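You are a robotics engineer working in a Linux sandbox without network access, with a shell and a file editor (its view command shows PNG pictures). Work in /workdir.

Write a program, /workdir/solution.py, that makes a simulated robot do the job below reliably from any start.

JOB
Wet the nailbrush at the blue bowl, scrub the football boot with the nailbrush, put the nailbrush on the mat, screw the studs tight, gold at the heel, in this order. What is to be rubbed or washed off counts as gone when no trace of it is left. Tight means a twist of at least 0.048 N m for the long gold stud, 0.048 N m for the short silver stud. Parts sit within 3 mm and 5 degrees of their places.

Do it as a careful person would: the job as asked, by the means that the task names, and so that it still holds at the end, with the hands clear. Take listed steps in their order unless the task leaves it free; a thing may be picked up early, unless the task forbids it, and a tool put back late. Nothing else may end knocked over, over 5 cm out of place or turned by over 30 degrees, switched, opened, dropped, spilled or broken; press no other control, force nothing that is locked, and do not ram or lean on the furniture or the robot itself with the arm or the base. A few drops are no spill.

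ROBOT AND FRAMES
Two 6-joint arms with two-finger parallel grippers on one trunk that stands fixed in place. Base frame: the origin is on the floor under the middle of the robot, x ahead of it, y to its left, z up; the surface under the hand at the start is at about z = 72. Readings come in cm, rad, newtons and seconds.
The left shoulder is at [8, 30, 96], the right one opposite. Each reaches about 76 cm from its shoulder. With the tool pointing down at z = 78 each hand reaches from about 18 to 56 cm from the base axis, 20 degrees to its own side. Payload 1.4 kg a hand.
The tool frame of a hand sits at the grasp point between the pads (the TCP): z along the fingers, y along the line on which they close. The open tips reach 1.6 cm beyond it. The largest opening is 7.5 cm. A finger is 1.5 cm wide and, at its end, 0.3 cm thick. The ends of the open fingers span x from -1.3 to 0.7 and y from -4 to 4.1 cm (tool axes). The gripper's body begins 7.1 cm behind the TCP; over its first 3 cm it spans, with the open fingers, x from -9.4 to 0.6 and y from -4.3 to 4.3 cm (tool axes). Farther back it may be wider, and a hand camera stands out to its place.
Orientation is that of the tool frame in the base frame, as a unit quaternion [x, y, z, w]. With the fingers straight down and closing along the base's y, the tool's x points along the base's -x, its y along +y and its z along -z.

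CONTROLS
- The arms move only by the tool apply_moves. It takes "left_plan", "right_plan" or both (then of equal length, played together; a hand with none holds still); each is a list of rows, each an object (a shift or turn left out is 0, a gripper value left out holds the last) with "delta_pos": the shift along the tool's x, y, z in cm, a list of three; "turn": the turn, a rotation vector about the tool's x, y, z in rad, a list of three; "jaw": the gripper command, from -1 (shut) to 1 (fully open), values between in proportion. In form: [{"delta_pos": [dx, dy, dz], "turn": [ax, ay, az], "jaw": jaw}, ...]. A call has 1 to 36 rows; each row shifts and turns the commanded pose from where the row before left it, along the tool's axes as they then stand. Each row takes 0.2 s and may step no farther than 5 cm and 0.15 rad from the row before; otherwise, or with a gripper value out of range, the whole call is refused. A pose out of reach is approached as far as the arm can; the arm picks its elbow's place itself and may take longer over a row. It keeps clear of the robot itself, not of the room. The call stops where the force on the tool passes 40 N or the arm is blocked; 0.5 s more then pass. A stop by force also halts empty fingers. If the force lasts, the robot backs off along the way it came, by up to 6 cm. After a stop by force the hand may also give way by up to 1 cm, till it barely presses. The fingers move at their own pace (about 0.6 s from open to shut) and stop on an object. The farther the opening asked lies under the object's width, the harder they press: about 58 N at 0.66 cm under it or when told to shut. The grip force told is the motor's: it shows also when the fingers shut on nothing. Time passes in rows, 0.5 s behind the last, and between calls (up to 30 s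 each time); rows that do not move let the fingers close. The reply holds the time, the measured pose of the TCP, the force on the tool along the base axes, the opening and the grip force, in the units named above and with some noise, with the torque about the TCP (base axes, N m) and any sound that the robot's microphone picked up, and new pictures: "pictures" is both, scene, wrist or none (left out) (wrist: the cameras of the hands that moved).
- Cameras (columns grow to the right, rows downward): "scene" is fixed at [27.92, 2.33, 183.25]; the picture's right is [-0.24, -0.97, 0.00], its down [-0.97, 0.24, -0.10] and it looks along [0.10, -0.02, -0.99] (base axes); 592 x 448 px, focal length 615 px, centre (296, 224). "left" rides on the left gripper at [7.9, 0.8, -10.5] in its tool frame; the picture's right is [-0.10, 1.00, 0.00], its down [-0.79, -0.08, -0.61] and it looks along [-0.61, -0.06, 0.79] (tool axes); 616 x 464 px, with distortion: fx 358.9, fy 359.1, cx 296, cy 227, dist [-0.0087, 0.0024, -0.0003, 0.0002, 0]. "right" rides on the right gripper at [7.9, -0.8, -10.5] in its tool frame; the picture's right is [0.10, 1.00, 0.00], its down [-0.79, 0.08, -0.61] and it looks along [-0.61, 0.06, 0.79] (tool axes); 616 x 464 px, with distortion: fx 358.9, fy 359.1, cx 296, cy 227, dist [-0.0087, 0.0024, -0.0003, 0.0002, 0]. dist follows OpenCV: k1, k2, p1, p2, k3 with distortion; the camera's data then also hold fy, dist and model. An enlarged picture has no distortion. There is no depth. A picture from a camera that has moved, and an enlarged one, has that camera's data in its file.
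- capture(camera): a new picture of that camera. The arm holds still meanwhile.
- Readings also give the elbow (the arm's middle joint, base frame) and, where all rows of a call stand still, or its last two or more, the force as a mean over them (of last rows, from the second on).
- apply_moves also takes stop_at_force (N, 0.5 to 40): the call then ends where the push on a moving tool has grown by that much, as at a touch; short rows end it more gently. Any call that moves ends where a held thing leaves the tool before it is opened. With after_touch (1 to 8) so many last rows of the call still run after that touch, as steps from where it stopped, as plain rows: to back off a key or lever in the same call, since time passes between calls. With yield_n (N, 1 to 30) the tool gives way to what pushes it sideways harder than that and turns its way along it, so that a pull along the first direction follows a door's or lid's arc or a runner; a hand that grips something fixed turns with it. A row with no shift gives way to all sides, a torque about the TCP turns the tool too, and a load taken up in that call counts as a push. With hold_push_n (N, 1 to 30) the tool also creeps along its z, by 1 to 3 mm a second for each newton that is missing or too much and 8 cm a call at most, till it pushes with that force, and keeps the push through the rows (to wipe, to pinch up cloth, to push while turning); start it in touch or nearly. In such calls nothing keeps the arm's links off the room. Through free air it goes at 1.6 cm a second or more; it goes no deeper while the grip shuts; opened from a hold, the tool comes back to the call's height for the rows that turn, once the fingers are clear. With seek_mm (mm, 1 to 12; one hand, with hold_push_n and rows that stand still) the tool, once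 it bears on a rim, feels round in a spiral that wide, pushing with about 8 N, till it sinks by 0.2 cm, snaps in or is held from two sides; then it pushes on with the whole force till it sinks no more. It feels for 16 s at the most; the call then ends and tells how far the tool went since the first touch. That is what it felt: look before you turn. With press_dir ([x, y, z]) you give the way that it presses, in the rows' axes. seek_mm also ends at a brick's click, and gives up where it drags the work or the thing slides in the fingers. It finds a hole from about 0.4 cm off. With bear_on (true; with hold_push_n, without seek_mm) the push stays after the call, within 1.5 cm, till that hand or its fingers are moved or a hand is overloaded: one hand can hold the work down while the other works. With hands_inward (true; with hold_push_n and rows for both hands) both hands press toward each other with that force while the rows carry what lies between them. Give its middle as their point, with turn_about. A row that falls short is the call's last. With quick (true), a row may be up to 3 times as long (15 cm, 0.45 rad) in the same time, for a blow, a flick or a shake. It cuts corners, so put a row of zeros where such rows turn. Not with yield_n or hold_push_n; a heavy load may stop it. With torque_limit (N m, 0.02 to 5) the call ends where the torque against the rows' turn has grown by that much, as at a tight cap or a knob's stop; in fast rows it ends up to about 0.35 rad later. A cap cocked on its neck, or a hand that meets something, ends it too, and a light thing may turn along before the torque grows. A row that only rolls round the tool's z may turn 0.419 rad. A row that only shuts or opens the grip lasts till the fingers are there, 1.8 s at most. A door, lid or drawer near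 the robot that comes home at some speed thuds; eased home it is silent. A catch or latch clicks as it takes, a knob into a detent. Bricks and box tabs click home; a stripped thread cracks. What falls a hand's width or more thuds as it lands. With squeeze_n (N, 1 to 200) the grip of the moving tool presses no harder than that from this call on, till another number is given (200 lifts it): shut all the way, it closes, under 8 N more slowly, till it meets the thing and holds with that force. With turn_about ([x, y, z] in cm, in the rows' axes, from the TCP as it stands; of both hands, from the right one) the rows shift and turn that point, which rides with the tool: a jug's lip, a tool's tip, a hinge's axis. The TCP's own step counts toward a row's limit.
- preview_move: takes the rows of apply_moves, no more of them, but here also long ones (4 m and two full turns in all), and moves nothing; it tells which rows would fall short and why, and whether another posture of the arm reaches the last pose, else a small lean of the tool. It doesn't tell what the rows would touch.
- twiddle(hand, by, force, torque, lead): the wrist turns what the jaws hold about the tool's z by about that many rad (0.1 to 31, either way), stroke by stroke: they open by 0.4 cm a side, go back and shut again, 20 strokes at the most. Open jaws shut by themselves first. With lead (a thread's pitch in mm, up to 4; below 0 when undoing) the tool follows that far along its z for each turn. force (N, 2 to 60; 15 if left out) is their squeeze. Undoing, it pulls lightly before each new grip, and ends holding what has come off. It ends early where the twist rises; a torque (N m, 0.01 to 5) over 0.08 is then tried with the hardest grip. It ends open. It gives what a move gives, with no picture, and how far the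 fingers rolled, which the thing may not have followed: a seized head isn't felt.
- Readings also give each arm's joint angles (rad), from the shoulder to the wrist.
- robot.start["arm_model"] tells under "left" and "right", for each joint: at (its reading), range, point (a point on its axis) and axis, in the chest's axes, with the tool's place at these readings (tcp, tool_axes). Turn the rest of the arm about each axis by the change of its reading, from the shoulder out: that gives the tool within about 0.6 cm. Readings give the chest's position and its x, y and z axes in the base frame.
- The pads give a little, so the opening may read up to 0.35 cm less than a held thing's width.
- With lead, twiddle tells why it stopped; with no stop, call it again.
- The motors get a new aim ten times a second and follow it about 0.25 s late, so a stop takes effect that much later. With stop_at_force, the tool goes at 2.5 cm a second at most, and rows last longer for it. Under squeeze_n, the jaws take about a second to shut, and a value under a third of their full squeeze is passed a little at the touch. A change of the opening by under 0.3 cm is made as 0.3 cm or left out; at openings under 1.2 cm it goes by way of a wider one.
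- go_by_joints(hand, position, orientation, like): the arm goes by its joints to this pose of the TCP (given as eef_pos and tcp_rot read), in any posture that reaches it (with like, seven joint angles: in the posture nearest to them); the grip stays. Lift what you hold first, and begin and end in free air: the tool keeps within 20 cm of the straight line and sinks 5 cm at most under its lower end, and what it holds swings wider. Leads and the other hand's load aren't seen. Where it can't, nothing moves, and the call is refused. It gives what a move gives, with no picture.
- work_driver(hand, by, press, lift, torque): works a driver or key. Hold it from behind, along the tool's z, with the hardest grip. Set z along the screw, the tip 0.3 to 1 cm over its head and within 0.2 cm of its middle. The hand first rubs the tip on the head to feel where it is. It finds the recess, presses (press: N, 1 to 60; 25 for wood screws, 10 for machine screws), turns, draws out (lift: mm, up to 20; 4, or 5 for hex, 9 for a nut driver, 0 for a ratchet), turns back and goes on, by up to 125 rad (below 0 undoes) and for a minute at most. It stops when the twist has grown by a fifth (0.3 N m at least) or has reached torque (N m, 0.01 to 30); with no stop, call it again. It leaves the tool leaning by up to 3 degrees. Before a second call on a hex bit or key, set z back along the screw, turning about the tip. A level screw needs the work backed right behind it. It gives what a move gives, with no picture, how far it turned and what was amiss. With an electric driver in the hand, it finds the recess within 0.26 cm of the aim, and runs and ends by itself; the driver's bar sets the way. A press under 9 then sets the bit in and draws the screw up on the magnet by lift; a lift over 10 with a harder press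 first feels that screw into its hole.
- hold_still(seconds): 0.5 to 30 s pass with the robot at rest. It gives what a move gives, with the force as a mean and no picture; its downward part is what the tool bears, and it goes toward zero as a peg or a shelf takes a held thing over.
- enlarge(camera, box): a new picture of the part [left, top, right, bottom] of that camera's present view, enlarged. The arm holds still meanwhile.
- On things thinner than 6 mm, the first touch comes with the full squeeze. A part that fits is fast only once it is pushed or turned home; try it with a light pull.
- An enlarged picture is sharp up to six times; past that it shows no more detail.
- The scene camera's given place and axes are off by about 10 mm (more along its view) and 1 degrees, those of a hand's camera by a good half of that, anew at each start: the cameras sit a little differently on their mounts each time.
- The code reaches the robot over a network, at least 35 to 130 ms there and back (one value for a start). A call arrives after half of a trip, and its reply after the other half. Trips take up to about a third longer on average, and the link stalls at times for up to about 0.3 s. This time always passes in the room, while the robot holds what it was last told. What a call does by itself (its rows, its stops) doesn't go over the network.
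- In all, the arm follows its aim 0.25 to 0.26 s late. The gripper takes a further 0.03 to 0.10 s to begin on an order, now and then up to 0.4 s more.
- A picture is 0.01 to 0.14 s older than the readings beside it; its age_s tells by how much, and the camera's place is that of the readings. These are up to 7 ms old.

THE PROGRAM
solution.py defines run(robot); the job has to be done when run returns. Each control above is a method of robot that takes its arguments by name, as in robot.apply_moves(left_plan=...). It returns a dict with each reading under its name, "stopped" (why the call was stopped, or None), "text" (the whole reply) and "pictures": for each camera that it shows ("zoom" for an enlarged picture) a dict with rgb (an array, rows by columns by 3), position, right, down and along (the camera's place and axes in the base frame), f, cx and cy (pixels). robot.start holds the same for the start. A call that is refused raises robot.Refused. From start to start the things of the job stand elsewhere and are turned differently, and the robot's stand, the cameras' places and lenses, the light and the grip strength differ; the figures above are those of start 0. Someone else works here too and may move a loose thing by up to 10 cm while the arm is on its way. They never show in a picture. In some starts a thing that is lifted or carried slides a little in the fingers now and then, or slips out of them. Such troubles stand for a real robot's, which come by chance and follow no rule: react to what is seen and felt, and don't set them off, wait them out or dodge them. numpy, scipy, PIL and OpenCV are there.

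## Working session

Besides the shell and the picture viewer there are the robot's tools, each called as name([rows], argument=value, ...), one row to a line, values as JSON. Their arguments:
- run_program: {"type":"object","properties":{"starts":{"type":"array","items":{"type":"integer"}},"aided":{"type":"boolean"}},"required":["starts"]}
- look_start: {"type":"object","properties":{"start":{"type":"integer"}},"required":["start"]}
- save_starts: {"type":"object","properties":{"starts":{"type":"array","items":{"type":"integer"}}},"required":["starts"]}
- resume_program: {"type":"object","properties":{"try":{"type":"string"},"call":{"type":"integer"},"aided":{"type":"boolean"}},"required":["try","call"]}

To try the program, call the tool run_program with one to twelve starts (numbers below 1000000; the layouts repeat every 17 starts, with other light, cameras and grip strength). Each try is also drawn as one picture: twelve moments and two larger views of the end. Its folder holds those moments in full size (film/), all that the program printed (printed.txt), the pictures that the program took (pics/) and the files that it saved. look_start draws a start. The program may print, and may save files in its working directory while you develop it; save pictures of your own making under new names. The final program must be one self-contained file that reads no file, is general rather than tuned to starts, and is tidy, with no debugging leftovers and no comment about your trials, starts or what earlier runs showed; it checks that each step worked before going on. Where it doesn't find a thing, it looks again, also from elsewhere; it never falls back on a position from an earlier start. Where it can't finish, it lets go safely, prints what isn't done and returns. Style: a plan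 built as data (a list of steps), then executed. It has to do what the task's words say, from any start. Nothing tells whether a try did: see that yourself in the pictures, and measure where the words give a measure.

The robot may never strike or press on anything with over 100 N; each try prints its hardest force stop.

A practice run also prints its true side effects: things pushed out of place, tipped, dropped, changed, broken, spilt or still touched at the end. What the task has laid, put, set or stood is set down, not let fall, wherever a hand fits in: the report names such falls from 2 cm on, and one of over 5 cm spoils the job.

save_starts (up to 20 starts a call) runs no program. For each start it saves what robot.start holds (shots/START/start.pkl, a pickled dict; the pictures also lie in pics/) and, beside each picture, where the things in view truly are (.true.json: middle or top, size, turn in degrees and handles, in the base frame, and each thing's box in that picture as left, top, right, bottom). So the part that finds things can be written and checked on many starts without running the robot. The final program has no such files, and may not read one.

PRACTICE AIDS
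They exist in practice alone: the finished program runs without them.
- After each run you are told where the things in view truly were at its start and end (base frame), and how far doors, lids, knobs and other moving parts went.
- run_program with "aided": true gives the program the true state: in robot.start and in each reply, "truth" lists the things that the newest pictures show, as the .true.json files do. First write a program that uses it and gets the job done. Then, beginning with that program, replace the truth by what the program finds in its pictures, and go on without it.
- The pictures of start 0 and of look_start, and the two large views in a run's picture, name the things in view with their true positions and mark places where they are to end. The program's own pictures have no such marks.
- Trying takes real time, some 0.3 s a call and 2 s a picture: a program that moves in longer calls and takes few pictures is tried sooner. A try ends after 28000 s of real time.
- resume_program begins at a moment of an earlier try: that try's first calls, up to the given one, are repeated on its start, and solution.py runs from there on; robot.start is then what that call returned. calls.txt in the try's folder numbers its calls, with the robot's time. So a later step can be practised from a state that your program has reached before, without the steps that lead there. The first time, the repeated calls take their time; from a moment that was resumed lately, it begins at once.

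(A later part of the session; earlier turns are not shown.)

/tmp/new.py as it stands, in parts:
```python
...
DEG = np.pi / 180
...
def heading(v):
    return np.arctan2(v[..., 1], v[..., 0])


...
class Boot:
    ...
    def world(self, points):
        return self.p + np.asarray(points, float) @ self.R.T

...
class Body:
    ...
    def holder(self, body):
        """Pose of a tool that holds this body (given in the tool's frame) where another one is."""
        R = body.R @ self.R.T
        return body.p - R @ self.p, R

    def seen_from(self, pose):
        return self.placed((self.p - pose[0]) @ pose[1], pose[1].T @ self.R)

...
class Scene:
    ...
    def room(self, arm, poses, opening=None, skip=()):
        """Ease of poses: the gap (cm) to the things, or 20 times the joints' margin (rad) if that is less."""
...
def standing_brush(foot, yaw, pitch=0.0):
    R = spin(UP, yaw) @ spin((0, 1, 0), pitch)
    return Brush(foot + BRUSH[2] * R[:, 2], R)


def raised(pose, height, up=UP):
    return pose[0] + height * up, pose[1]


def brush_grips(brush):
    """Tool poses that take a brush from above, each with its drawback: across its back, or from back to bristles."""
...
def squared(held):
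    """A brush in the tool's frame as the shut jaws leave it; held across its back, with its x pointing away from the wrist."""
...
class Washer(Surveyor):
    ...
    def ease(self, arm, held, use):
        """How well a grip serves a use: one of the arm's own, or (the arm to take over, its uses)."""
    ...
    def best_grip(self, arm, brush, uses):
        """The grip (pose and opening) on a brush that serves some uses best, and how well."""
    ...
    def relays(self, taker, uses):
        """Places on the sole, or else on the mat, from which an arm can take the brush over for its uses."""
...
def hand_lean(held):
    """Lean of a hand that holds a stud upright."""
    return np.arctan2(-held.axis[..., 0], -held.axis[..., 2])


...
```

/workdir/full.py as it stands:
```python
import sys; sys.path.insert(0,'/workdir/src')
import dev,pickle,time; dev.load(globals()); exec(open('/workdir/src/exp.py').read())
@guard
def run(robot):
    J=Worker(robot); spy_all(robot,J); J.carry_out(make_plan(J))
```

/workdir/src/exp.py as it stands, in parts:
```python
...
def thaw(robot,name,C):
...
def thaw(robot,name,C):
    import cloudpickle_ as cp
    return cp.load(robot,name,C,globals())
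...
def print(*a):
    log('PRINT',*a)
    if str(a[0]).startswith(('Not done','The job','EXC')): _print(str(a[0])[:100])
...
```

View /workdir/runs/037_start175/film.png

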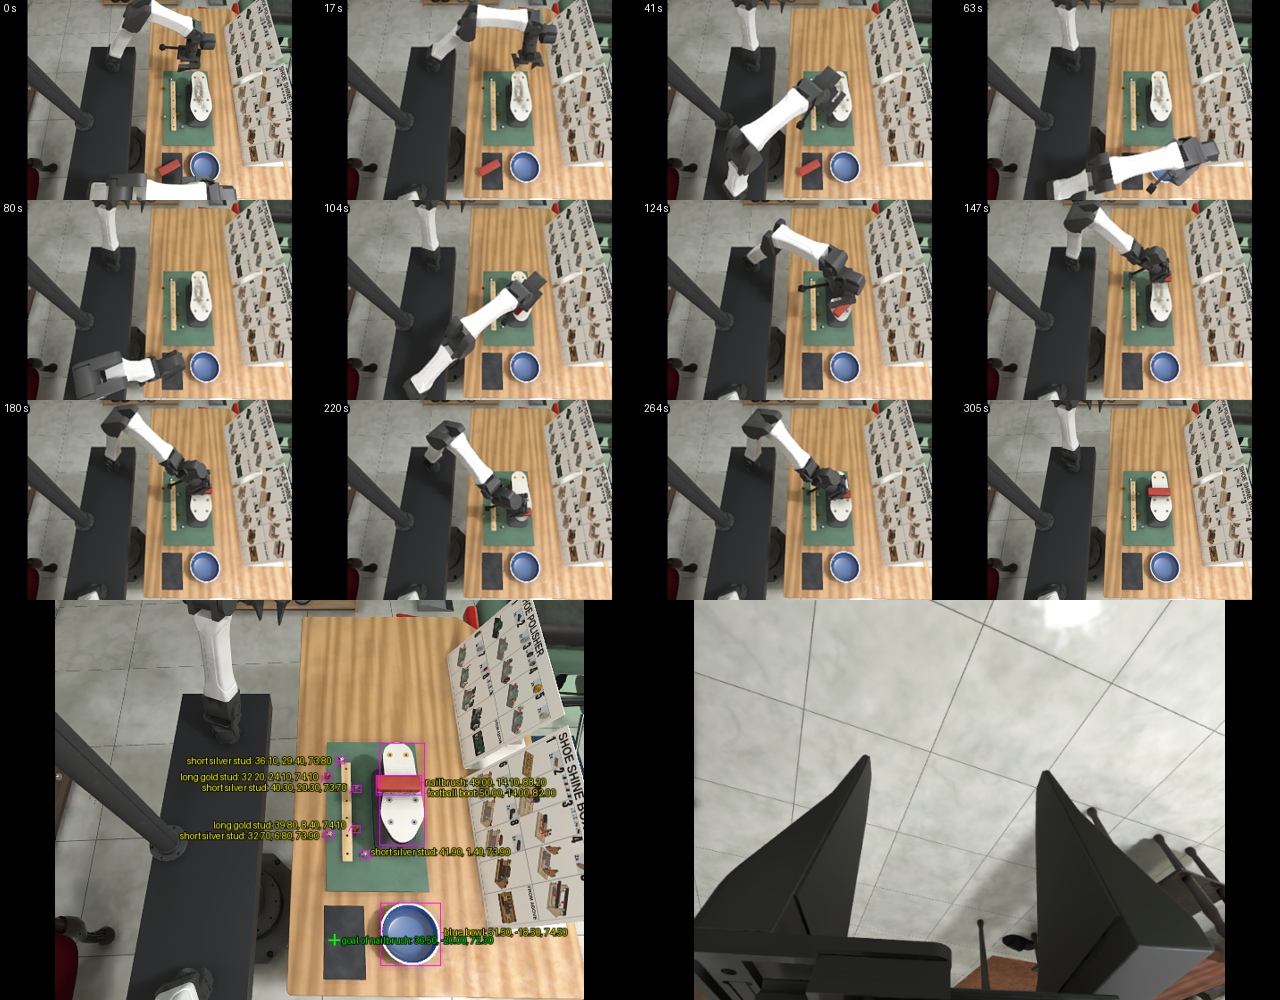

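```bash
cd /workdir; cat src/off.py; sed -n 120,215p src/exp.py; cp full.py solution.py
```

```text
import sys; sys.path.insert(0,'/workdir/src'); sys.path.insert(0,'/workdir')
import dev,pickle,json,glob,time; dev.load(globals())
from PIL import Image
from sheet import sheet
def pic(f):
    d=json.load(open(f[:-4]+'.json')); d['rgb']=np.array(Image.open(f).convert('RGB')); return d
def show(ims,cols=4,w=None,out='/workdir/v/a.png'):
    ims=[np.dstack([i]*3) if i.ndim==2 else i for i in ims]
    if w: ims=[cv2.resize(i,(w,w*i.shape[0]//i.shape[1]),interpolation=cv2.INTER_AREA) for i in ims]
    H=max(i.shape[0] for i in ims); W=max(i.shape[1] for i in ims)
    ims=[np.pad(i,((0,H-i.shape[0]),(0,W-i.shape[1]),(0,0))) for i in ims]
    while len(ims)%cols: ims.append(0*ims[0])
    Image.fromarray(np.vstack([np.hstack(ims[i:i+cols]) for i in range(0,len(ims),cols)]).astype(np.uint8)).save(out)
def draw(view,stud,sk=None,crop=1.7,size=380):
    P,A,L=stud.edges(view.p)
    if sk is not None: k=sk.visible(P); P,A=P[k],A[k]
    c=view.pixels(stud.middle); s=view.scale(stud.middle)*crop; z=size/2/s
    M=np.array([[z,0,size/2-z*c[0]],[0,z,size/2-z*c[1]]])
    im=cv2.warpAffine((255*(view.rgb/255)**.7).astype(np.uint8),M,(size,size),flags=cv2.INTER_CUBIC)
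    for a,b in zip(view.pixels(P-.03*A),view.pixels(P+.03*A)):
        cv2.line(im,tuple(((M@[*a,1])*16).astype(int)),tuple(((M@[*b,1])*16).astype(int)),(255,0,255),1,cv2.LINE_AA,4)
    cv2.putText(im,'%s %.2f t%.0f'%(stud.kind[0],stud.score,stud.tilt/DEG),(2,13),0,.45,(255,0,0),1)
    return im
def data(run):
    out=[]
    with open(run+'/data.pkl','rb') as f:
        while True:
            try: d=pickle.load(f)
            except EOFError: return out
            v=View.__new__(View); v.solids=hand_solids(d['pose'],d['opening']); v.__dict__.update(d['view']); v.rgb=cv2.imdecode(d.pop('png'),1); d['view']=v
            for k,b in d.items():
                if isinstance(b,dict) and 'score' in b:
                    C=Stud if 'kind' in b else Rings if 'radii' in b else Brush; o=C.__new__(C); o.__dict__.update(b); d[k]=o
            out.append(d)
def offline(n):
    class R: start=pickle.load(open('/workdir/shots/%d/start.pkl'%n,'rb'))
    T=pickle.load(open('/workdir/layouts.pkl','rb'))[n]; get=lambda k:[t for t in T if k in t['name']]
    b=get('boot')[0]['centre']; sc=Scene((Arm(R,'left'),Arm(R,'right'))); sc.boot=Boot([b[0],b[1],86.4],0)
    return sc,*sc.arms,get
def station(n,C):
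    sc,L,A,get=offline(n); J=C(L.robot); J.scene=sc; J.left,J.right=L,A
    b=get('brush')[0]; sc.brush=Brush(np.r_[b['centre'][:2],76],spin(UP,b['yaw']*DEG)); sc.bowl=Rings(np.r_[get('bowl')[0]['centre'][:2],77],BOWL_RIM); sc.mat=Body(np.array(get('mat')[0]['top']),spin(UP,np.pi/2))
    return J,get
ln=lambda P:'lean %.0f head %.0f'%(np.arccos(-P[1][2,2])/DEG,wrap(hand_heading(P[1]))/DEG) if P else 'NONE'
def spy_large(J):
    g=globals(); f=g['fit_brush']
    def fit_brush(guess,sils,*a,**k):
        b=f(guess,sils,*a,**k); TR['fit']=TR.get('fit',[])[-1:]+[b]; TR['view']=sils[-1].view; return b
    g['fit_brush']=fit_brush
    def tell(tag,b,*more):
        log('   '+tag,over(TR['view'],b),'/'.join('%.2f'%x.score for x in TR['fit']),(b.p-1.85*b.axis+TR.get('off',0)).round(1),'y%.0f t%.1f'%(heading(b.R[:,0])/DEG,b.tilt/DEG),*more,tru('brush')); TR['fit']=[]
    def make_out_brush(*a,real=J.make_out_brush):
        r=real(*a); tell('found %s'%r,J.scene.brush); return r
    def see_brush(arm,real=J.see_brush):
        r=real(arm); tell('brush %s'%r,TR['fit'][-1]); return r
    def feel_brush(arm,real=J.feel_brush):
        r=real(arm); tell('held',arm.load(),'in',arm.held.middle.round(1),'lean %.0f'%(hand_lean(arm.held)/DEG),'o%.2f'%arm.opening); return r
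    def see_bowl(view,d,real=J.see_bowl):
        r=real(view,d); b=J.scene.bowl; log('   bowl',r,keep(view,b),'%.2f'%b.score,(b.p+TR.get('off',0)).round(1),tru('bowl')); return r
    for w in (make_out_brush,see_brush,feel_brush,see_bowl): setattr(J,w.__name__,w)
def freeze(J,name='state.pkl'):
    """pickle a station's state for resume_program"""
    import types
    def enc(o):
        if isinstance(o,(Arm,Chain,View,Boot,Body,Scene)): return ('@',type(o).__name__,{k:enc(v) for k,v in o.__dict__.items() if k not in('robot','reply') and not callable(v)})
        if isinstance(o,list): return [enc(x) for x in o]
        return o
    pickle.dump({k:enc(v) for k,v in J.__dict__.items() if k not in('robot','known','debug') and not callable(v)},open(name,'wb')); log('FROZEN',name,'at call',TR.get('n'))
def thaw(robot,name,C):
    def dec(o):
        if isinstance(o,tuple) and len(o)==3 and isinstance(o[0],str) and o[0]=='@':
            K=globals()[o[1]]; x=K.__new__(K); x.__dict__.update({k:dec(v) for k,v in o[2].items()})
            if K is Arm: x.robot=robot; x.reply=robot.start
            return x
        if isinstance(o,list): return [dec(x) for x in o]
        return o
    J=C.__new__(C); J.__dict__.update({k:dec(v) for k,v in pickle.load(open(name,'rb')).items()}); J.robot=robot; J.known={}; return J

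def attempt(J,name,*a,tries=4):
    for i in range(tries):
        try:
            for arm in (J.left,J.right):
                if arm.astray: arm.back_off()
            return getattr(J,name)(*a)
        except Trouble as e:
            import traceback; log('TROUBLE',name,e,[f.name for f in traceback.extract_tb(e.__traceback__) if f.name!='w'][1:])
    raise RuntimeError('gave up '+name)
def spy_travel(J):
    for arm in (J.left,J.right):
        def w(real=arm.resync,arm=arm):
            if not arm.astray and abs(arm.aim-arm.q).max()>.05: log('   RESYNC',arm.side,'aim',arm.aim,'q',arm.q)
            real()
        arm.resync=w
def spy_studs(J):
    def desc(s):
        t=near(TR.get('all',[]),s.middle+TR.get('off',0)); h=s.seen_from(J.left.pose())
        return '%s %.2f mid %s t%.0f y%.0f in %s lean %.0f | %s'%(s.kind[0],s.score,s.middle,s.tilt/DEG,heading(s.R[:,0])/DEG,h.middle,hand_lean(h)/DEG,
            '%s %s y%s t%s'%(t['name'][-8:],t['centre'],t.get('yaw'),t.get('tilt')) if t else '-')
    def close_up(*a,real=J.close_up,**k):
        TR['sk']=real(*a,**k); return TR['sk']
    def watch(stud,*a,real=J.watch,**k):
        s,sk=real(stud,*a,**k); log('   see',keep(sk.view,s,sk=sk),desc(s)); return s,sk
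    def examine(*a,real=J.examine,**k):
        s=real(*a,**k); log('   exa',keep(TR['sk'].view,s,sk=TR['sk']),desc(s)); return s
    def seat_spy(sk,near_,*a,real=globals()['find_seat']):
        w=real(sk,near_,*a); S=J.scene.boot.sockets; log('   seat',keep(sk.view,w,sk=sk),'%.2f'%w.score,w.p,w.p-S[np.linalg.norm(S-w.p,axis=1).argmin()]); return w
    globals()['find_seat']=seat_spy
    def best_take(stud,socket,real=J.best_take):
        r=real(stud,socket)
        if not TR.get('quiet'):
            h=stud.seen_from(r[1]) if r[1] else None
            log('   take?',stud.kind[0],J.scene.boot.local(stud.middle),'t%.0f'%(stud.tilt/DEG),'%.2f'%r[0],r[2],h and 'in %s lean %.0f yaw %.0f'%(h.middle,hand_lean(h)/DEG,hand_heading(r[1][1])/DEG))
        return r
    def best_lay(socket,real=J.best_lay):
        TR['quiet']=1
        try: s=real(socket)
        finally: TR['quiet']=0
        log('   lay',J.scene.boot.local(s.middle),'t%.0f'%(s.tilt/DEG)); return s
    def swing(*a,real=J.swing,**k):
        r=real(*a,**k); TR['swing']=np.array(r)/DEG; return r
    for f in (close_up,watch,examine,best_take,best_lay,swing): setattr(J,f.__name__,f)
    trace(J,'survey','take_stud','lay_stud','start_thread','run_down')
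    J.debug=lambda tag:say('    '+tag,J.left,GRIP); Spanner.debug=lambda self,tag:J.debug(tag)
def freeze(J,name='state.pkl'):
    import cloudpickle_ as cp
    cp.dump(J,name,globals()); log('FROZEN',name,'at call',TR.get('n'))
def thaw(robot,name,C):
    import cloudpickle_ as cp
    return cp.load(robot,name,C,globals())
def spy_all(robot,J):
    import traceback
    tap(robot); spy_travel(J); spy_studs(J); spy_large(J)
    trace(J,'locate','find_brush','pass_brush','take_brush','set_brush','scrub_round')
    def mud_left(arm,real=J.mud_left):
        m=real(arm); log('   MUD %.2f'%m); return m
    J.mud_left=mud_left
    def attempt(step,real=J.attempt):
        def action(*a):
            try: return step.action(*a)
            except Exception as e:
```

```bash
cd /workdir; cat src/p5_space.py
```

```text
# ---------------------------------------------------------------- keeping clear of things

TRUNK = (-10, -41, 79), (14, 41, 86)      # the robot's own top plate
STUD_AREA = (-24, -21, TABLE), (0, 23, BOARD + 2.5)       # in front of the boot
TABLE_AREA = (-23, -42, -99), (15, 22, 99)                # what is carried should stay above this
WRIST_PLAY = 1.2                          # how far the wrist may swing out while the fingers are lined up
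FINGER_Z = np.array([-5.1, -3.4, -2.3, -1.2, -0.3, 0.4, 1.0, 1.45])
FINGER_BACK = np.array([-8.6, -5.6, -4.1, -2.7, -2.0, -1.55, -1.1, -0.8])
FINGER_FRONT = np.linspace(0.7, 0.4, 8)
FINGER_THICK = np.array([3.2, 2.3, 1.6, 1.0, 0.75, 0.55, 0.35, 0.2])


def hand_spheres(opening, camera_y):
    """Spheres (x, y, z, radius) that cover a hand in its tool frame, padded more the farther from the tips."""
    spheres = [(x, side * (opening / 2 + 0.08 + y), z, 0.12)
               for z, back, front, thick in zip(FINGER_Z, FINGER_BACK, FINGER_FRONT, FINGER_THICK)
               for x in np.linspace(back, front, 3 if z > -1 else 5) for y in (0, thick) for side in (-1, 1)]
    spheres += [(x, y, z, 0.8) for x in np.linspace(-8.6, -0.2, 4) for y in np.linspace(-3.5, 3.5, 4) for z in (-6.5, -9.3)]
    spheres += [(x, camera_y, -11.5, 0.7) for x in (0.5, 2.5, 4.5, 6.5)]
    spheres += [(8.7, camera_y, -11.5, 1.3), (-4.35, 0, -11, 3.1), (-4.35, 0, -14, 3.1)]
    spheres = np.array(spheres)
    spheres[:, 3] += np.minimum(0.45, 0.045 * np.linalg.norm(spheres[:, :3] - [0, 0, 1.5], axis=1))
    return spheres


def box_distance(points, low, high):
    d = np.maximum(np.asarray(low) - points, points - np.asarray(high))
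    return np.linalg.norm(np.maximum(d, 0), axis=-1) + np.minimum(d.max(-1), 0)


class Scene:
    """What is known about the things on the table."""

    def __init__(self, arms):
        self.arms = arms
        self.boot = self.bowl = self.brush = self.mat = None
        self.studs, self.searched = [], False

    @property
    def table(self):
        return self.boot.p[2] + TABLE if self.boot else TABLE_HEIGHT

    def ground(self, points):
        """Height of what lies under points: the sole (if they are above it), the rack, the board or the table."""
        x, y, z = np.moveaxis(self.boot.local(points), -1, 0)
        return self.boot.p[2] + np.select([(sole_distance(x, y) < 0) & (z > -2), (abs(x + 12.5) < 1.25) & (abs(y) < 14),
                                           (abs(x + 5) < 13) & (abs(y) < 22)], [0, RACK, BOARD], TABLE)

    def solids(self, skip=None):
        """What may hide a stud from a camera."""
        pose = self.boot.p, self.boot.R
        rack = block(pose, (-13.75, -14, TABLE), (-11.25, 14, RACK - 0.1))
        board = block(pose, (-18, -22, TABLE), (8, 22, BOARD - 0.3))
        boot = block(pose, (-4.8, -13.6, -9), (4.8, 13.6, -0.4))
        return [rack, board, boot] + [stud.solid() for stud in self.studs if stud is not skip]

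    def screens(self):
        """What may hide the brush from a camera: the boot and the bowl's wall."""
        wall = [block((self.bowl.p, R), (6.2, -1.8, -BOWL_HEIGHT), (6.85, 1.8, 0)) for R in spin(UP, np.arange(12) * 30 * DEG)]
        return self.solids()[2:] + wall

    def distance(self, points, skip=()):
        if self.boot is None:
            return np.minimum(points[..., 2] - TABLE_HEIGHT - 16, 62 - points[..., 0])
        local = self.boot.local(points)
        gaps = [local[..., 2] - TABLE, box_distance(local, (-18, -22, TABLE), (8, 22, BOARD)),
                box_distance(local, (-13.75, -14, TABLE), (-11.25, 14, RACK)),
                box_distance(local, (20, -99, TABLE), (99, 99, 14)),
                box_distance(np.stack([sole_distance(local[..., 0], local[..., 1]), local[..., 2]], -1), (-99, -99), (0, 0)),
                box_distance(local, (-4, -11, TABLE), (4, 11, BOARD - 0.3)) - 1.5]
        if not self.searched:
            gaps.append(box_distance(local, *STUD_AREA))
        for stud in self.studs:
            if stud not in skip:
                x, y, z = np.moveaxis((points - stud.p) @ stud.R, -1, 0)
                height = CONES[stud.kind][2]
                gaps.append(box_distance(np.stack([np.hypot(x, y) - np.interp(z, [0.8, height], [1.0, 0.6]), z], -1),
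                                         (-9, -0.2), (0, height)))
        if self.bowl and self.bowl not in skip:
            x, y, z = np.moveaxis(points - self.bowl.p, -1, 0)
            gaps.append(box_distance(np.stack([np.hypot(x, y), z], -1), (6.25, -9), (6.95, 0)))
        if self.brush and self.brush not in skip:
            gaps.append(box_distance((points - self.brush.p) @ self.brush.R, -BRUSH * [0.5, 0.5, 1], BRUSH * [0.5, 0.5, 0]))
        return np.min(gaps, 0)

    def clearance(self, arm, q, opening=None, load=None, skip=(), solids=()):
        """Smallest gap between the things and an arm with a load (a body in the tool frame), per posture."""
        spheres = hand_spheres(arm.opening if opening is None else opening, arm.mount[0][1])
        spheres = np.vstack([spheres, load.spheres()]) if load else spheres
        p, R, joints, axes = arm.chain.forward(np.nan_to_num(q) + arm.error[:6])
        hand = p[:, None] + spheres[:, :3] @ np.swapaxes(R, 1, 2)
        motor = joints[:, 4] + 2.5 * axes[:, 4] * np.sign(((joints[:, 4] - joints[:, 5]) * axes[:, 4]).sum(1, keepdims=True))
        links = np.stack([motor, joints[:, 4], joints[:, 3], (2 * joints[:, 3] + joints[:, 2]) / 3], 1)
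        points, radii = np.concatenate([hand, links], 1), np.r_[spheres[:, 3], 5.0, 5.5, 5.0, 4.0]
        gaps = self.distance(points + arm.error[6:9], skip) - radii - WRIST_PLAY * (radii > 4.5)
        if solids:
            gaps = np.minimum(gaps, solid_distance(points + arm.error[6:9], solids) - radii)
        points, radii = points[:, radii > 0.7], radii[radii > 0.7]
        upper = joints[:, 2:3] - joints[:, 1:2]
        part = ((points - joints[:, 1:2]) * upper).sum(-1, keepdims=True) / (upper ** 2).sum(-1, keepdims=True)
        part = np.clip(part, -0.3, 0.7)
        own = np.minimum(box_distance(points, *TRUNK) - np.maximum(radii + 1.0, 5.4),
                         np.linalg.norm(points - joints[:, 1:2] - part * upper, axis=-1) - 6.5 - radii)
        return np.minimum(gaps.min(1), own.min(1))

    def overhang(self, arm, q):
        """How far beyond the table a loaded hand is."""
        return box_distance(self.boot.local(arm.pose_at(q)[0]), *TABLE_AREA).clip(0) if arm.held else np.zeros(len(q))

    def room(self, arm, poses, opening=None, skip=()):
        """Ease of poses: the gap (cm) to the things, or 20 times the joints' margin (rad) if that is less."""
        q = arm.joints(*stack(poses))
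        room = 20 * (arm.chain.margin(q) - 0.02)
        reached = room > 0
        if reached.any():
            room[reached] = np.minimum(room[reached], self.clearance(arm, q[reached], opening, skip=skip))
        return np.where(reached, room, -9.0)

    def get_free(self, arm):
        """After a stop: move a little the way that gains most room, and get in step with the robot again."""
        p, R = arm.pose()
        inward = unit((arm.base - p) * [1, 1, 0])
        ways = [between((p, R), (p + 3 * unit(way), R), 1.1)
                for way in (UP, UP + 0.5 * inward, UP - 0.5 * inward, UP - R[:, 2], -R[:, 2], UP + 2 * inward, inward)]
        q = arm.joints(*stack(sum(ways, [])))
        room = np.minimum(self.clearance(arm, q, None, arm.held), 0.5)
        room = np.where(arm.chain.margin(q) > -0.02, room, -9).reshape(len(ways), -1)
        if room.min(1).max() > -9:
            arm.follow(ways[(room.min(1) + room[:, -1] - 0.03 * np.arange(len(ways))).argmax()])
        arm.resync()

    def travel(self, arm, pose, skip=()):
        """Take an arm through free air to a pose."""
        goal = arm.joints(*pose)
        if not arm.chain.margin(goal) > -0.02:
            raise Trouble(f"the {arm.side} arm cannot reach there")
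        for _ in range(2):
            aims = arm.aims(Route(self, arm, goal, skip).plan())
            arm.send(aims + aims[-1:] * 2)
            if np.linalg.norm(arm.pose()[0] - pose[0]) < 1.5:
                return
            arm.resync()
        arm.astray = True
        raise Trouble(f"the {arm.side} arm did not get there")

    def lookouts(self, arm, points, distances, steep=0.5):
        """Postures in free air for looking down at points; the camera's places; which points each one shows."""
        target, (place, axes) = points.mean(0), arm.camera()
        for rolls in ((0,), (0, -0.7, 0.7, -1.4, 1.4)):
            grid = np.array(list(itertools.product(np.arange(-1.2, 1.21, 0.2), np.arange(-0.3, 1.0, 0.15), distances, rolls,
                                                   (-0.5, 0, 0.5) if arm.held else (0,), np.arange(-0.45, 0.2, 0.12), [1])))
            R = attitude(heading(target - arm.base) + grid[:, 0], grid[:, 1])
            ray = (R @ axes @ unit(grid[:, 4:])[..., None])[..., 0]
            R = from_vector(ray * grid[:, 3:4]) @ R
            eyes = target - grid[:, 2:3] * ray
            q = arm.joints(eyes - R @ place, R)
            good = arm.chain.margin(q) > 0.06
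            good[good] = (self.clearance(arm, q[good], load=arm.held) > 3.5) & (self.overhang(arm, q[good]) == 0)
            if arm.held or (-ray[good, 2] > steep + 0.05).sum() > 30:
                break
        if not good.any():
            raise Trouble(f"the {arm.side} hand has no place to look from")
        good &= -ray[:, 2] > min(steep, -ray[good, 2].min() - 0.25)
        return q[good], eyes[good], arm.in_view((points - eyes[good, None]) @ R[good] + place)


class Route:
    """A way through free air from where an arm is to a goal posture."""

    WEIGHTS = np.array([2, 2, 1.5, 1, 1, 0.7])

    def __init__(self, scene, arm, goal, skip):
        self.scene, self.arm, self.skip, self.ends = scene, arm, skip, np.array([arm.q, goal])
        other = scene.arms[arm is scene.arms[0]]
        self.solids = other.solids() + ([other.load().solid()] if other.held else [])
        self.places = arm.pose_at(self.ends)[0]
        self.tight = np.minimum(self.gaps(self.ends), 1.5) - 0.25
        self.wanted = 2.0                   # the gap (cm) to be kept from 10 cm beyond the ends on

    def gaps(self, q):
        return self.scene.clearance(self.arm, q, None, self.arm.held, self.skip, self.solids)

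    def free(self, q):
        away = np.linalg.norm(self.arm.pose_at(q)[0][:, None] - self.places, axis=2)
        return self.gaps(q) > np.minimum((self.tight + 0.1 * self.wanted * away).min(1), self.wanted)

    def steps(self, a, b, fine=1.0):
        (p0, p1), (R0, R1) = self.arm.pose_at(np.array([a, b]))
        size = max(np.linalg.norm(p1 - p0) / 3.5, np.linalg.norm(to_vector(R0.T @ R1)) / 0.125, abs(b - a).max() / 0.14)
        n = max(1, int(np.ceil(size * fine)))
        return a + (b - a) * np.arange(1, n + 1)[:, None] / n

    def likely_stops(self):
        """Postures above and behind the ends, and high over the table."""
        arm, stops = self.arm, []
        for p, R in zip(*arm.pose_at(np.vstack([self.ends, self.ends.mean(0)]))):
            inward = unit((arm.base - p) * [1, 1, 0])
            for shift in (4 * UP, 9 * UP, 17 * UP, -5 * R[:, 2], -12 * R[:, 2], 10 * UP + 6 * inward, 20 * UP + 8 * inward):
                stops.append(arm.joints(p + shift, R))
            for radius, height in ((36, 98), (48, 98), (42, 110)):
                stops.append(arm.joints(arm.base * [1, 1, 0] - radius * inward + height * UP, attitude(heading(-inward), 0.6)))
        stops = np.array(stops)
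        return list(stops[(arm.chain.margin(stops) > 0.03) & self.free(np.nan_to_num(stops))])

    def random_stops(self):
        """Postures that join the ends, found by growing a tree of free moves from each of them."""
        chance, trees = np.random.default_rng(0), [[[end]] for end in self.ends]

        def grow(tree, target):
            branch = min(tree, key=lambda branch: np.linalg.norm((branch[-1] - target) * self.WEIGHTS))
            path = self.steps(branch[-1], target, 2.5)
            count = np.r_[self.free(path), False].argmin()
            if count < len(path):
                count = count * 3 // 4
            if count:
                tree.append(branch + [path[count - 1]])
            return count / len(path)

        for _ in range(900):
            trees.reverse()
            branch = trees[0][chance.integers(len(trees[0]))]
            target = branch[-1] + chance.uniform(0.1, 0.7) * chance.normal(size=6) / self.WEIGHTS
            if self.arm.chain.margin(target) > 0.02 and grow(trees[0], target) and grow(trees[1], trees[0][-1][-1]) == 1:
                return trees[0][-1][1:] + trees[1][-1][1:]
        return []

    def shortest(self, stops):
        """The postures along the shortest free way by some stops, or None."""
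        nodes = np.vstack([self.ends, *stops])
        cost = np.linalg.norm((nodes[:, None] - nodes) * self.WEIGHTS, axis=2) + 0.1
        cost[:, 2:] += 0.2 * self.scene.overhang(self.arm, nodes)[2:]
        queue, done = [(0.0, 0.0, (0,))], set()
        while queue:
            _, spent, chain = heapq.heappop(queue)
            last = chain[-1]
            if last in done or (len(chain) > 1 and not self.free(self.steps(nodes[chain[-2]], nodes[last], 2.5)).all()):
                continue
            if last == 1:
                return np.vstack([self.steps(nodes[i], nodes[j]) for i, j in zip(chain, chain[1:])])
            done.add(last)
            for i in set(range(len(nodes))) - done:
                heapq.heappush(queue, (spent + cost[last, i] + cost[i, 1] * (i != 1), spent + cost[last, i], chain + (i,)))

    def plan(self):
        path = self.shortest(self.likely_stops()) if self.tight[1] > -0.9 else None
        for wanted in (1.8, 0.9) if self.tight[1] > -0.9 else ():
            if path is None:
                self.wanted = wanted
                stops = self.random_stops()
                self.wanted -= 0.15
                self.tight -= 0.03
                path = self.shortest(stops + self.likely_stops())
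        if path is None:
            self.arm.astray = self.tight[0] < 1
            raise Trouble(f"there is no free way for the {self.arm.side} arm")
        return path
```

run_program(starts=[175], aided=true)

```text
start 175: the program ran to its end; ended at 309 s after 149 calls; force stops 0; side effects: none; picture: runs/038_start175/film.png
truly, at the start (base frame, cm): nailbrush middle [35.1, -18.9, 74.1], turned 28.0 degrees; blue bowl middle [51.5, -18.5, 74.5], turned 93.0 degrees; football boot middle [50.0, 14.0, 82.0], turned -90.0 degrees; mat top [36.5, -20.0, 72.3], turned -90.0 degrees; long gold stud middle [32.2, 24.1, 74.1], turned -54.0 degrees; long gold stud middle [39.8, 8.4, 74.1], turned 130.0 degrees; short silver stud middle [36.3, 29.4, 73.9], turned 139.0 degrees; short silver stud middle [40.3, 20.3, 73.7], turned 79.0 degrees; short silver stud middle [32.7, 6.8, 73.9], turned -57.0 degrees; short silver stud middle [41.9, 1.4, 73.9], turned -159.0 degrees; iron shoe last middle [50.0, 14.0, 79.0], turned -90.0 degrees; small green work board middle [45.0, 14.0, 72.9], turned -90.0 degrees; leaflet middle [80.9, 48.5, 85.3], turned -90.0 degrees
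truly, at the end (base frame, cm): nailbrush middle [49.1, 14.4, 88.2], turned 1.0 degrees; blue bowl middle [51.5, -18.5, 74.5], turned 93.0 degrees; football boot middle [50.0, 14.0, 82.0], turned -90.0 degrees; mat top [36.5, -20.0, 72.3], turned -90.0 degrees; long gold stud middle [32.2, 24.1, 74.1], turned -54.0 degrees; long gold stud middle [39.8, 8.4, 74.1], turned 130.0 degrees; short silver stud middle [36.3, 29.4, 73.9], turned 139.0 degrees; short silver stud middle [40.3, 20.3, 73.7], turned 79.0 degrees; short silver stud middle [32.7, 6.8, 73.9], turned -57.0 degrees; short silver stud middle [41.9, 1.4, 73.9], turned -159.0 degrees
Not done: put the brush on the mat; calibrate the left hand for the studs; screw a silver stud tight
```

```bash
cd /workdir; cp bak/solution_037.py solution.py; grep -v "^    " runs/038_start175/log.txt | cut -c1-220 | head -70; ls runs/038_start175/*.pkl; cat src/p7_look.py | sed -n 1,200p
```

```text
DONE find the boot, the bowl, the brush and the mat t 4.4 cpu 3
FROZEN state01.pkl at call 5
DONE calibrate the left hand t 30.1 cpu 5
FROZEN state02.pkl at call 19
off [-0.75  0.33 -0.  ]
DONE calibrate the right hand t 55.3 cpu 6
FROZEN state03.pkl at call 34
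off [-0.75  0.33 -0.  ]
t55 #34 locate right bowl
   bowl True 1 0.61 [ 50.4 -18.5  76.9] truth [51.5, -18.5, 74.5] y93.0 t0
t58 #36 find_brush right
   found True 2 0.92/0.92 [ 34.2 -18.6  73.9] y28 t0.0 truth [35.1, -18.9, 74.1] y28.0 t0
t68 #41 take_brush right
   brush True 3 0.95 [ 34.8 -18.5  73.8] y27 t0.2 truth [35.1, -18.9, 74.1] y28.0 t0
   brush True 4 0.94 [ 35.  -18.5  73.5] y27 t0.4 truth [35.1, -18.9, 74.1] y28.0 t0
   brush True 5 0.96 [ 35.1 -18.3  73.4] y27 t0.5 truth [35.1, -18.9, 74.1] y28.0 t0
   held 6 0.95/0.95 [ 35.1 -18.5  76.2] y27 t1.1 in [0.2 0.  0.9] lean 31 o3.71 truth [35.0, -19.1, 76.8] y27.0 t1
   held 7 0.95/0.95 [ 35.1 -18.5  76.2] y27 t1.0 in [0.2 0.  0.9] lean 31 o3.71 truth [34.9, -19.2, 76.7] y27.0 t1
   held 8 0.95/0.96 [ 50.3 -18.7  82.6] y15 t0.1 in [0.2 0.  0.9] lean 30 o3.71 truth [50.3, -18.8, 83.1] y15.0 t0
   bowl True 9 0.65 [ 51.2 -18.5  76.8] truth [51.5, -18.5, 74.5] y93.0 t0
   held 10 0.95/0.95 [ 50.7 -18.6  79.2] y15 t1.3 in [0.2 0.  0.9] lean 31 o3.71 truth [50.8, -18.8, 79.8] y15.0 t1
   bowl True 11 0.68 [ 51.1 -18.4  76.6] truth [51.5, -18.5, 74.5] y93.0 t0
   held 12 0.95/0.95 [ 50.8 -18.5  79. ] y15 t0.9 in [0.2 0.  0.9] lean 31 o3.71 truth [50.8, -18.7, 79.4] y15.0 t0
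DONE wet the brush at the bowl t 94.5 cpu 12
FROZEN state04.pkl at call 61
t94 #61 scrub_round left 3.0
   held 13 0.95/0.95 [ 50.8 -18.5  79. ] y15 t0.9 in [0.2 0.  0.9] lean 31 o3.71 truth [50.8, -18.7, 79.4] y15.0 t0
t94 #62 set_brush right
   held 14 0.84/0.84 [49.4  6.2 90.8] y31 t0.8 in [0.2 0.  0.9] lean 31 o3.71 truth [49.3, 6.2, 91.0] y31.0 t0
t110 #69 find_brush left
   found True 15 0.93/0.95 [49.6  5.7 88.1] y29 t0.0 truth [49.4, 5.9, 88.2] y30.0 t0
t124 #75 take_brush left
   brush True 16 0.96 [49.8  5.7 88.1] y29 t0.1 truth [49.4, 5.9, 88.2] y30.0 t0
   brush True 17 0.94 [50.   5.8 88.2] y29 t0.1 truth [49.4, 5.9, 88.2] y30.0 t0
   brush True 18 0.92 [50.   5.8 88.2] y29 t0.1 truth [49.4, 5.9, 88.2] y30.0 t0
   held 19 0.85/0.85 [49.9  5.9 90.8] y29 t1.0 in [-0.6  0.   0.4] lean 40 o3.74 truth [49.4, 5.9, 90.9] y30.0 t1
   held 20 0.84/0.85 [49.9  5.9 90.8] y29 t1.0 in [-0.6  0.   0.4] lean 40 o3.74 truth [49.4, 5.9, 90.8] y30.0 t1
   held 21 0.87/0.88 [49.7 14.2 90.1] y0 t0.9 in [-0.6  0.   0.4] lean 40 o3.74 truth [49.0, 14.3, 90.3] y1.0 t0
   held 22 0.88/0.89 [50.  13.8 90.3] y-0 t0.8 in [-0.6  0.   0.4] lean 40 o3.71 truth [49.2, 14.1, 90.5] y0.0 t1
   MUD 23.64
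t194 #104 scrub_round left 3.0
   held 23 0.90/0.92 [ 36.7  11.1 102.4] y-38 t32.1 in [-0.6  0.   0.4] lean 40 o3.71 truth [36.5, 11.2, 102.8] y-37.0 t32
   held 24 0.88/0.89 [49.7 14.1 90.1] y0 t1.2 in [-0.6  0.   0.4] lean 40 o3.71 truth [48.9, 14.3, 90.3] y1.0 t1
   held 25 0.88/0.89 [50.  13.8 90.3] y-0 t0.7 in [-0.6  0.   0.4] lean 40 o3.71 truth [49.2, 14.1, 90.4] y0.0 t1
   MUD 0.00
t248 #121 scrub_round left 3.0
   held 26 0.88/0.90 [46.7 17.5 95. ] y18 t32.0 in [-0.6  0.   0.4] lean 41 o3.71 truth [46.3, 17.4, 95.4] y18.0 t31
   held 27 0.88/0.89 [49.7 14.2 90.2] y0 t1.0 in [-0.6  0.   0.4] lean 40 o3.71 truth [48.9, 14.5, 90.4] y0.0 t1
   held 28 0.88/0.89 [50.  13.8 90.2] y-0 t0.7 in [-0.6  0.   0.4] lean 40 o3.71 truth [49.2, 14.1, 90.4] y0.0 t1
DONE scrub the boot t 292.6 cpu 25
FROZEN state05.pkl at call 132
   held 29 0.88/0.89 [50.  13.8 90.2] y-0 t0.7 in [-0.6  0.   0.4] lean 40 o3.71 truth [49.0, 14.1, 90.3] y0.0 t1
TROUBLE Trouble('there is no place to pass the brush on') ['stow_brush:390', 'hold_brush:300']
PRINT put the brush on the mat: there is no place to pass the brush on
   held 30 0.88/0.90 [50.  13.8 90.2] y-0 t0.6 in [-0.6  0.   0.4] lean 40 o3.71 truth [49.0, 14.2, 90.3] y0.0 t1
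TROUBLE Trouble('there is no place to pass the brush on') ['stow_brush:390', 'hold_brush:300']
PRINT put the brush on the mat: there is no place to pass the brush on
   held 31 0.88/0.89 [50.  13.8 90.2] y-0 t0.7 in [-0.6  0.   0.4] lean 40 o3.71 truth [49.0, 14.2, 90.3] y0.0 t1
TROUBLE Trouble('there is no place to pass the brush on') ['stow_brush:390', 'hold_brush:300']
PRINT put the brush on the mat: there is no place to pass the brush on
   held 32 0.88/0.89 [50.  13.8 90.2] y-0 t0.7 in [-0.6  0.   0.4] lean 40 o3.71 truth [49.0, 14.2, 90.3] y0.0 t1
TROUBLE Trouble('there is no place to pass the brush on') ['stow_brush:390', 'hold_brush:300']
PRINT put the brush on the mat: there is no place to pass the brush on
   held 33 0.88/0.89 [50.  13.8 90.2] y-0 t0.7 in [-0.6  0.   0.4] lean 40 o3.71 truth [49.0, 14.2, 90.4] y0.0 t1
TROUBLE Trouble('there is no place to pass the brush on') ['stow_brush:390', 'hold_brush:300']
PRINT put the brush on the mat: there is no place to pass the brush on
   held 34 0.88/0.89 [50.  13.8 90.2] y-0 t0.6 in [-0.6  0.   0.4] lean 40 o3.71 truth [49.0, 14.2, 90.4] y0.0 t1
TROUBLE Trouble('there is no place to pass the brush on') ['stow_brush:390', 'hold_brush:300']
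PRINT put the brush on the mat: there is no place to pass the brush on
   held 35 0.88/0.89 [50.  13.8 90.2] y-0 t0.6 in [-0.6  0.   0.4] lean 40 o3.71 truth [49.0, 14.2, 90.4] y0.0 t1
runs/038_start175/state01.pkl
runs/038_start175/state02.pkl
runs/038_start175/state03.pkl
runs/038_start175/state04.pkl
runs/038_start175/state05.pkl
runs/038_start175/state06.pkl
runs/038_start175/state07.pkl
runs/038_start175/state08.pkl
runs/038_start175/state09.pkl


# ---------------------------------------------------------------- looking round

# Where the hands wait while the table is searched: angle outward, radius, height, lean.
WAITING = [(0, 34, 97, 0), (70, 30, 99, 0), (-25, 32, 101, 0.15), (25, 42, 97, 0.4), (-10, 24, 97, -0.1)]
WORK_AREA = np.array([48.0, 0.0, 0.0]), 36


def ring(middle, radius, count=12):
    return middle + radius * level(np.arange(count) * 2 * np.pi / count)


def disc(middle, radius):
    return np.vstack([ring(middle, radius), ring(middle, radius / 2, 6)])


class Station:
    """The two arms and the table in front of them."""

    def __init__(self, robot):
        self.robot, self.left, self.right = robot, Arm(robot, "left"), Arm(robot, "right")
        self.scene = Scene((self.left, self.right))

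    def other(self, arm):
        return self.right if arm is self.left else self.left

    def park(self, arm, place=WAITING[1]):
        angle, radius, height, lean = place
        yaw = angle * DEG * np.sign(arm.base[1])
        pose = arm.base * [1, 1, 0] + radius * level(yaw) + height * UP, attitude(yaw, lean)
        if np.linalg.norm(arm.pose()[0] - pose[0]) > 3:
            self.scene.travel(arm, pose)

    def overview(self):
        picture = self.robot.capture(camera="scene")["pictures"]["scene"]
        return View(picture, solids=self.left.solids(1.0) + self.right.solids(1.0))

    def note(self, name, place, yaw):
        if name == "boot":
            self.scene.boot = Boot(place, yaw)
        elif name == "bowl":
            self.scene.bowl = Rings(place, BOWL_RIM)
        elif name == "brush":
            self.scene.brush = Brush(place + 0.4 * UP, spin(UP, yaw))
        else:
            self.scene.mat = Body(place, spin(UP, yaw))

    def find_things(self):
        """Rough places of the large things, from the scene camera or else from the hands."""
        for arm in (self.left, self.right):
            arm.rise(max(WAITING[0][2] - arm.pose()[0][2], 0), step=4)
            arm.resync()
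        found = {}
        for place in WAITING:
            for arm in (self.left, self.right):
                self.park(arm, place)
            for look in (self.overview, self.left.look, self.right.look)[:1 if place in WAITING[:2] else 3]:
                missing = [name for name in LOOKS if found.get(name, [0])[0] < (0.75 if name == "mat" else 0.6)]
                view = look() if missing else None
                for name in missing:
                    found[name] = max(found.get(name, [-1]), spot(view, name, TABLE_HEIGHT, *WORK_AREA), key=lambda f: f[0])
            if min(score for score, _, _ in found.values()) > 0.6:
                break
        for name, (score, place, yaw) in found.items():
            if score < 0.4:
                raise Trouble(f"the {name} was not found")
            self.note(name, place, yaw)

    def calibrate(self, arm, count):
        """Learn an arm's errors from several views of the boot's sockets."""
        boot = self.scene.boot
        self.park(self.other(arm))
        self.scene.studs, self.scene.searched = [], False
        arm.sightings, used = [], []
        for _ in range(count + 5):
            q, _, shown = self.scene.lookouts(arm, boot.sockets, (22, 27, 33, 40))
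            q = q[shown.sum(1) == shown.sum(1).max()]
            apart = np.linalg.norm(q[:, None] - used, axis=2).min(1) if used else -np.linalg.norm(q - np.median(q, 0), axis=1)
            used.append(q[apart.argmax()])
            self.scene.travel(arm, arm.pose_at(used[-1]))
            if boot.sight(arm, arm.look()) or boot.sight(arm, arm.zoom(boot.p, 30)):
                arm.calibrate()
                if arm is self.left:
                    self.anchor(arm)
            if len(arm.sightings) >= count:
                break
        arm.tips = finger_tips(arm)
        if len(arm.sightings) < count // 2 or arm.calibrate() > 2.0:
            raise Trouble(f"the {arm.side} hand could not make out the boot's sockets")

    def anchor(self, arm):
        """Put the boot where an arm sees it if that arm's foot is taken to stand right."""
        scene, turn = self.scene, spin(arm.chain.axes[0], -arm.error[0])

        def moved(points):
            return arm.base + (points - arm.error[6:9] * [1, 1, 0] - arm.base) @ turn.T

        for thing in (scene.bowl, scene.brush, scene.mat):
            thing.p = thing.p + moved(scene.boot.p) - scene.boot.p
        scene.boot.stand(moved(scene.boot.p), scene.boot.yaw + heading(turn[:, 0]))
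        arm.sightings = [(q, sense, moved(marks), *rest) for q, sense, marks, *rest in arm.sightings]
        arm.error[[0, 6, 7]] = 0

    def visit(self, arm, points, distances, used, steep=0.5, screens=()):
        """Go to a lookout for points, away from the camera places in `used`; which of the points it shows."""
        q, eyes, shown = self.scene.lookouts(arm, points, distances, steep)
        worth = (shown * (1 - unit(points - eyes[:, None])[..., 2])).mean(1) - 0.03 * np.linalg.norm(q - arm.q, axis=1)
        for eye in used:
            worth -= 0.6 * np.exp(-np.linalg.norm(eyes - eye, axis=1) / 10)
        for solid in screens:
            worth -= hidden(eyes, points.mean(0), solid)
        if arm.held:
            hands = arm.pose_at(q)[0]
            worth -= 0.012 * (hands[:, 2] - self.scene.ground(hands))
        used.append(eyes[worth.argmax()])
        self.scene.travel(arm, arm.pose_at(q[worth.argmax()]))
        return shown[worth.argmax()]

    def locate(self, arm, name):
        """Find the bowl or the mat anew with a hand camera."""
        scene = self.scene
        self.park(self.other(arm))
        near = getattr(scene, name).p
        for radius in (7, 14, 22):
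            points, used = disc(near, radius), []
            for _ in range(2):
                shown = self.visit(arm, points, (19 + radius, 26 + radius), used)
                points = points if shown.all() else points[~shown]
                view = arm.look()
                score, place, yaw = spot(view, name, scene.table, near, radius + 5)
                if score > 0.5:
                    self.note(name, place, yaw)
                    if name == "mat" or self.see_bowl(view, 1.2) or score > 0.75:
                        return
            self.park(arm)
            score, place, _ = spot(self.overview(), name, scene.table, *WORK_AREA)
            near = place if score > 0.5 else near
        raise Trouble(f"the {name} was not found")

    def see_bowl(self, view, doubt):
        """Whether a picture shows the bowl about where it is believed to be; if so, note its place."""
        guess = self.scene.bowl
        sketch, reaches = Sketch(view, guess.p), (0.8, 0.5, 0.5, 0.3, 0.3, 0.2, 0.2)
        fits = [refine(guess.placed(place, guess.R), [sketch], reaches, ((0.3, 0.3, 0.03), (0.002, 0.002, 0.2)))
                for place in (guess.p, *ring(guess.p, doubt, 6))]
        fits = [seen for seen in fits if seen.score > 0.28 and abs(seen.p[2] - guess.p[2]) < 0.9 and bowl_colours(view, seen)]
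        self.scene.bowl = max(fits, key=lambda seen: seen.score, default=guess)
        return bool(fits)

    def find_brush(self, arm):
        """Find the brush anew with a hand's camera, or else with the other one's; the hand that saw it."""
        for looker in (arm, self.other(arm)):
            if not looker.held and self.look_for_brush(looker):
                return looker
        raise Trouble("the brush was not found")

    def look_for_brush(self, arm):
        """Whether pictures from two places or more show the brush, however it lies."""
        scene, near = self.scene, self.scene.brush.middle
        self.park(self.other(arm))
        arm.set_opening(FULL_OPENING)
        for radius in (9, 14, 22):
            views, places, used = [], [], []
            for attempt in range(4):
                wide = 7 if views else radius
                self.visit(arm, disc(near, wide), (19 + wide, 26 + wide), used, 0.5, scene.screens()[:1])
                view = arm.look()
                place = red_spot(view, scene, near, wide + 12)
                if place is None and attempt and not views:
                    break
                if place is not None:
                    views, places = views + [view], places + [place]
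                    near = crossing([view.p for view in views], places)
                if len(views) > 1 and self.make_out_brush(views, near):
                    return True
            self.park(arm)
            place = red_spot(self.overview(), scene, near, 99)
            near = near if place is None else place
        return False

    def make_out_brush(self, views, near):
        """Whether pictures agree on the brush near a place; if so, note how it lies."""
        silhouettes = [Silhouette(view, near, self.scene.screens()) for view in views]
        free = any_brush(silhouettes, near)
        flat, upright = lying_level(free)
        flat = fit_brush(flat, silhouettes, np.r_[[0.5] * 3, 0.2 * upright])
        brush = flat if flat.score > free.score - 0.035 else free
        if brush.score > 0.5:
            self.scene.brush = brush
        return brush.score > 0.5

    def see_brush(self, arm):
        """Whether a new picture shows the brush about where it is believed to be; if so, note its place."""
        guess, upright = self.scene.brush, lying_level(self.scene.brush)[1]
        silhouette = Silhouette(arm.look(), guess.middle, self.scene.screens() + self.other(arm).solids())
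        seen = fit_brush(guess, [silhouette], np.r_[np.where(upright, 0.1, 0.4), np.where(upright, 0.1, 0.008)])
        if seen.score > min(0.6, 0.65 * guess.score or 1):
            self.scene.brush = seen
        return self.scene.brush is seen
```

```bash
cd /workdir; cat > /tmp/a175.py <<'EOF'
exec(open('/workdir/src/off.py').read())
exec(open('/workdir/src/exp.py').read())
class R: start=None
J=thaw(R,'/workdir/runs/038_start175/state05.pkl',Worker)
J.known={}
sc=J.scene; A=J.right; L=J.left
np.set_printoptions(precision=2,suppress=True,linewidth=160)
print('boot',sc.boot.p,sc.boot.yaw/DEG,'mat',sc.mat.p,heading(sc.mat.R[:,0])/DEG,'bowl',sc.bowl.p, 'searched',sc.searched)
print('errR',A.error[:6]/DEG,A.error[6:9]); print('errL',L.error[:6]/DEG,L.error[6:9])
print('left stow ease',J.ease(L,L.held,'stow'))
for y in (-8,-5):
  print('y',y,[round(J.best_grip(A,standing_brush(sc.boot.world([0,y,0]),yaw),('stow',))[1],1) for yaw in np.arange(-90,90,15)*DEG])
  print('  nouse',[round(J.best_grip(A,standing_brush(sc.boot.world([0,y,0]),yaw),())[1],1) for yaw in np.arange(-90,90,15)*DEG])
model=standing_brush(np.zeros(3),0.0)
for (pose,d) in list(brush_grips(model))[:60:4]:
    h=squared(model.seen_from(pose)); print('lean %.0f'%(hand_lean(h)/DEG),'stow',round(J.ease(A,h,'stow'),2))
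rel=J.relays(A,('stow',))
for b,d in rel:
    if d<9:
        r=[sc.room(L,[raised(L.held.holder(b),up)],6.0,(None,))[0] for up in (-0.3,3)]
        print(b.p,heading(b.R[:,0])/DEG,round(d,2),np.round(r,2))
EOF
python3 /tmp/a175.py 2>&1 | tail -90
```

```text
(no output)
```

```bash
cd /workdir; python3 /tmp/a175.py; echo rc $?; sed -n 1,40p src/exp.py | cut -c1-200; ls /tmp/*.py | tail -40
```

```text
rc 0
import json
LOG=[]
def truth(robot,arm=None):
    r=robot.capture(camera=arm.side if arm else 'scene'); return r['truth']
def near(T,p,name='stud'):
    c=[t for t in T if name in t['name']]
    return min(c,key=lambda t:np.linalg.norm(np.array(t['centre'])-p)) if c else None
def quick_cal(sc,arm,count=7):
    boot=sc.boot
    p,R=arm.pose(); arm.line((p+[0,0,7],R),rest=0); arm.resync()
    q,eye=sc.lookouts(arm,boot.sockets,(22,27,33,40))
    steep=unit(eye-boot.p)[:,2]; k=steep>min(.5,steep.max()-.15); q,eye=q[k],eye[k]
    for g in spread_out(q,q[np.linalg.norm(q-np.median(q,0),axis=1).argmin()],count):
        sc.travel(arm,arm.pose_at(g)); v=arm.look()
        arm.brightest=np.maximum(arm.brightest,v.rgb.max(2))
        ok=boot.sight(arm,v)
        if ok: rms=arm.calibrate()
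        log('cal',len(q),g,ok,len(arm.sightings[-1][2]) if ok else 0,round(rms,2) if ok else '')
    arm.tips=finger_tips(arm); rms=arm.calibrate()
    e=arm.error;log('calibrated',arm.side,arm.tips is not None,round(rms,2),'off',e[:6]/DEG,'shift',e[6:9],'cam',e[9:12],e[12:15]/DEG,'lash',(BACKLASH+e[16:])/DEG)
def guard(f):
    def run(robot):
        import traceback
        try: f(robot)
        except Exception as e:
            log(traceback.format_exc()); print('EXC',repr(e)[:100])
    return run
def save_state(name,*arms):
    pickle.dump([{k:v for k,v in a.__dict__.items() if k not in('robot','reply','lens','chain')}|{'chain':a.chain.__dict__} for a in arms],open(name,'wb'))

def startno():
    return int(os.getcwd().split('start')[-1])
import os
def gpoint(lean):
    d=np.array([np.sin(lean),0,np.cos(lean)]); f=np.array([-np.cos(lean),0,np.sin(lean)])
    s=np.clip(.2*(1/np.tan(max(lean,.01))-np.tan(lean)),-.35,.7)
    return np.array([.5,0,1.58])-.25*d+s*f
def at(point,yaw,lean,G=None):
    R=attitude(yaw,lean); return point-R@(gpoint(lean) if G is None else G),R
def say(tag,arm,G=np.zeros(3),ref=np.zeros(3)):
/tmp/e36.py
/tmp/e4.py
/tmp/e5.py
/tmp/ex.py
/tmp/final.py
/tmp/fit.py
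/tmp/fit2.py
/tmp/fr.py
/tmp/ft.py
/tmp/g1.py
/tmp/g10.py
/tmp/g11.py
/tmp/g2.py
/tmp/g3.py
/tmp/g4.py
/tmp/g5.py
/tmp/g6.py
/tmp/g7.py
/tmp/g8.py
/tmp/g9.py
/tmp/k.py
/tmp/mk.py
/tmp/new.py
/tmp/pm.py
/tmp/rough_test.py
/tmp/shut.py
/tmp/soles.py
/tmp/st.py
/tmp/t.py
/tmp/t1.py
/tmp/t2.py
/tmp/t3.py
/tmp/t4.py
/tmp/t5.py
/tmp/t6.py
/tmp/t7.py
/tmp/tip.py
/tmp/v.py
/tmp/v2.py
/tmp/v3.py
```

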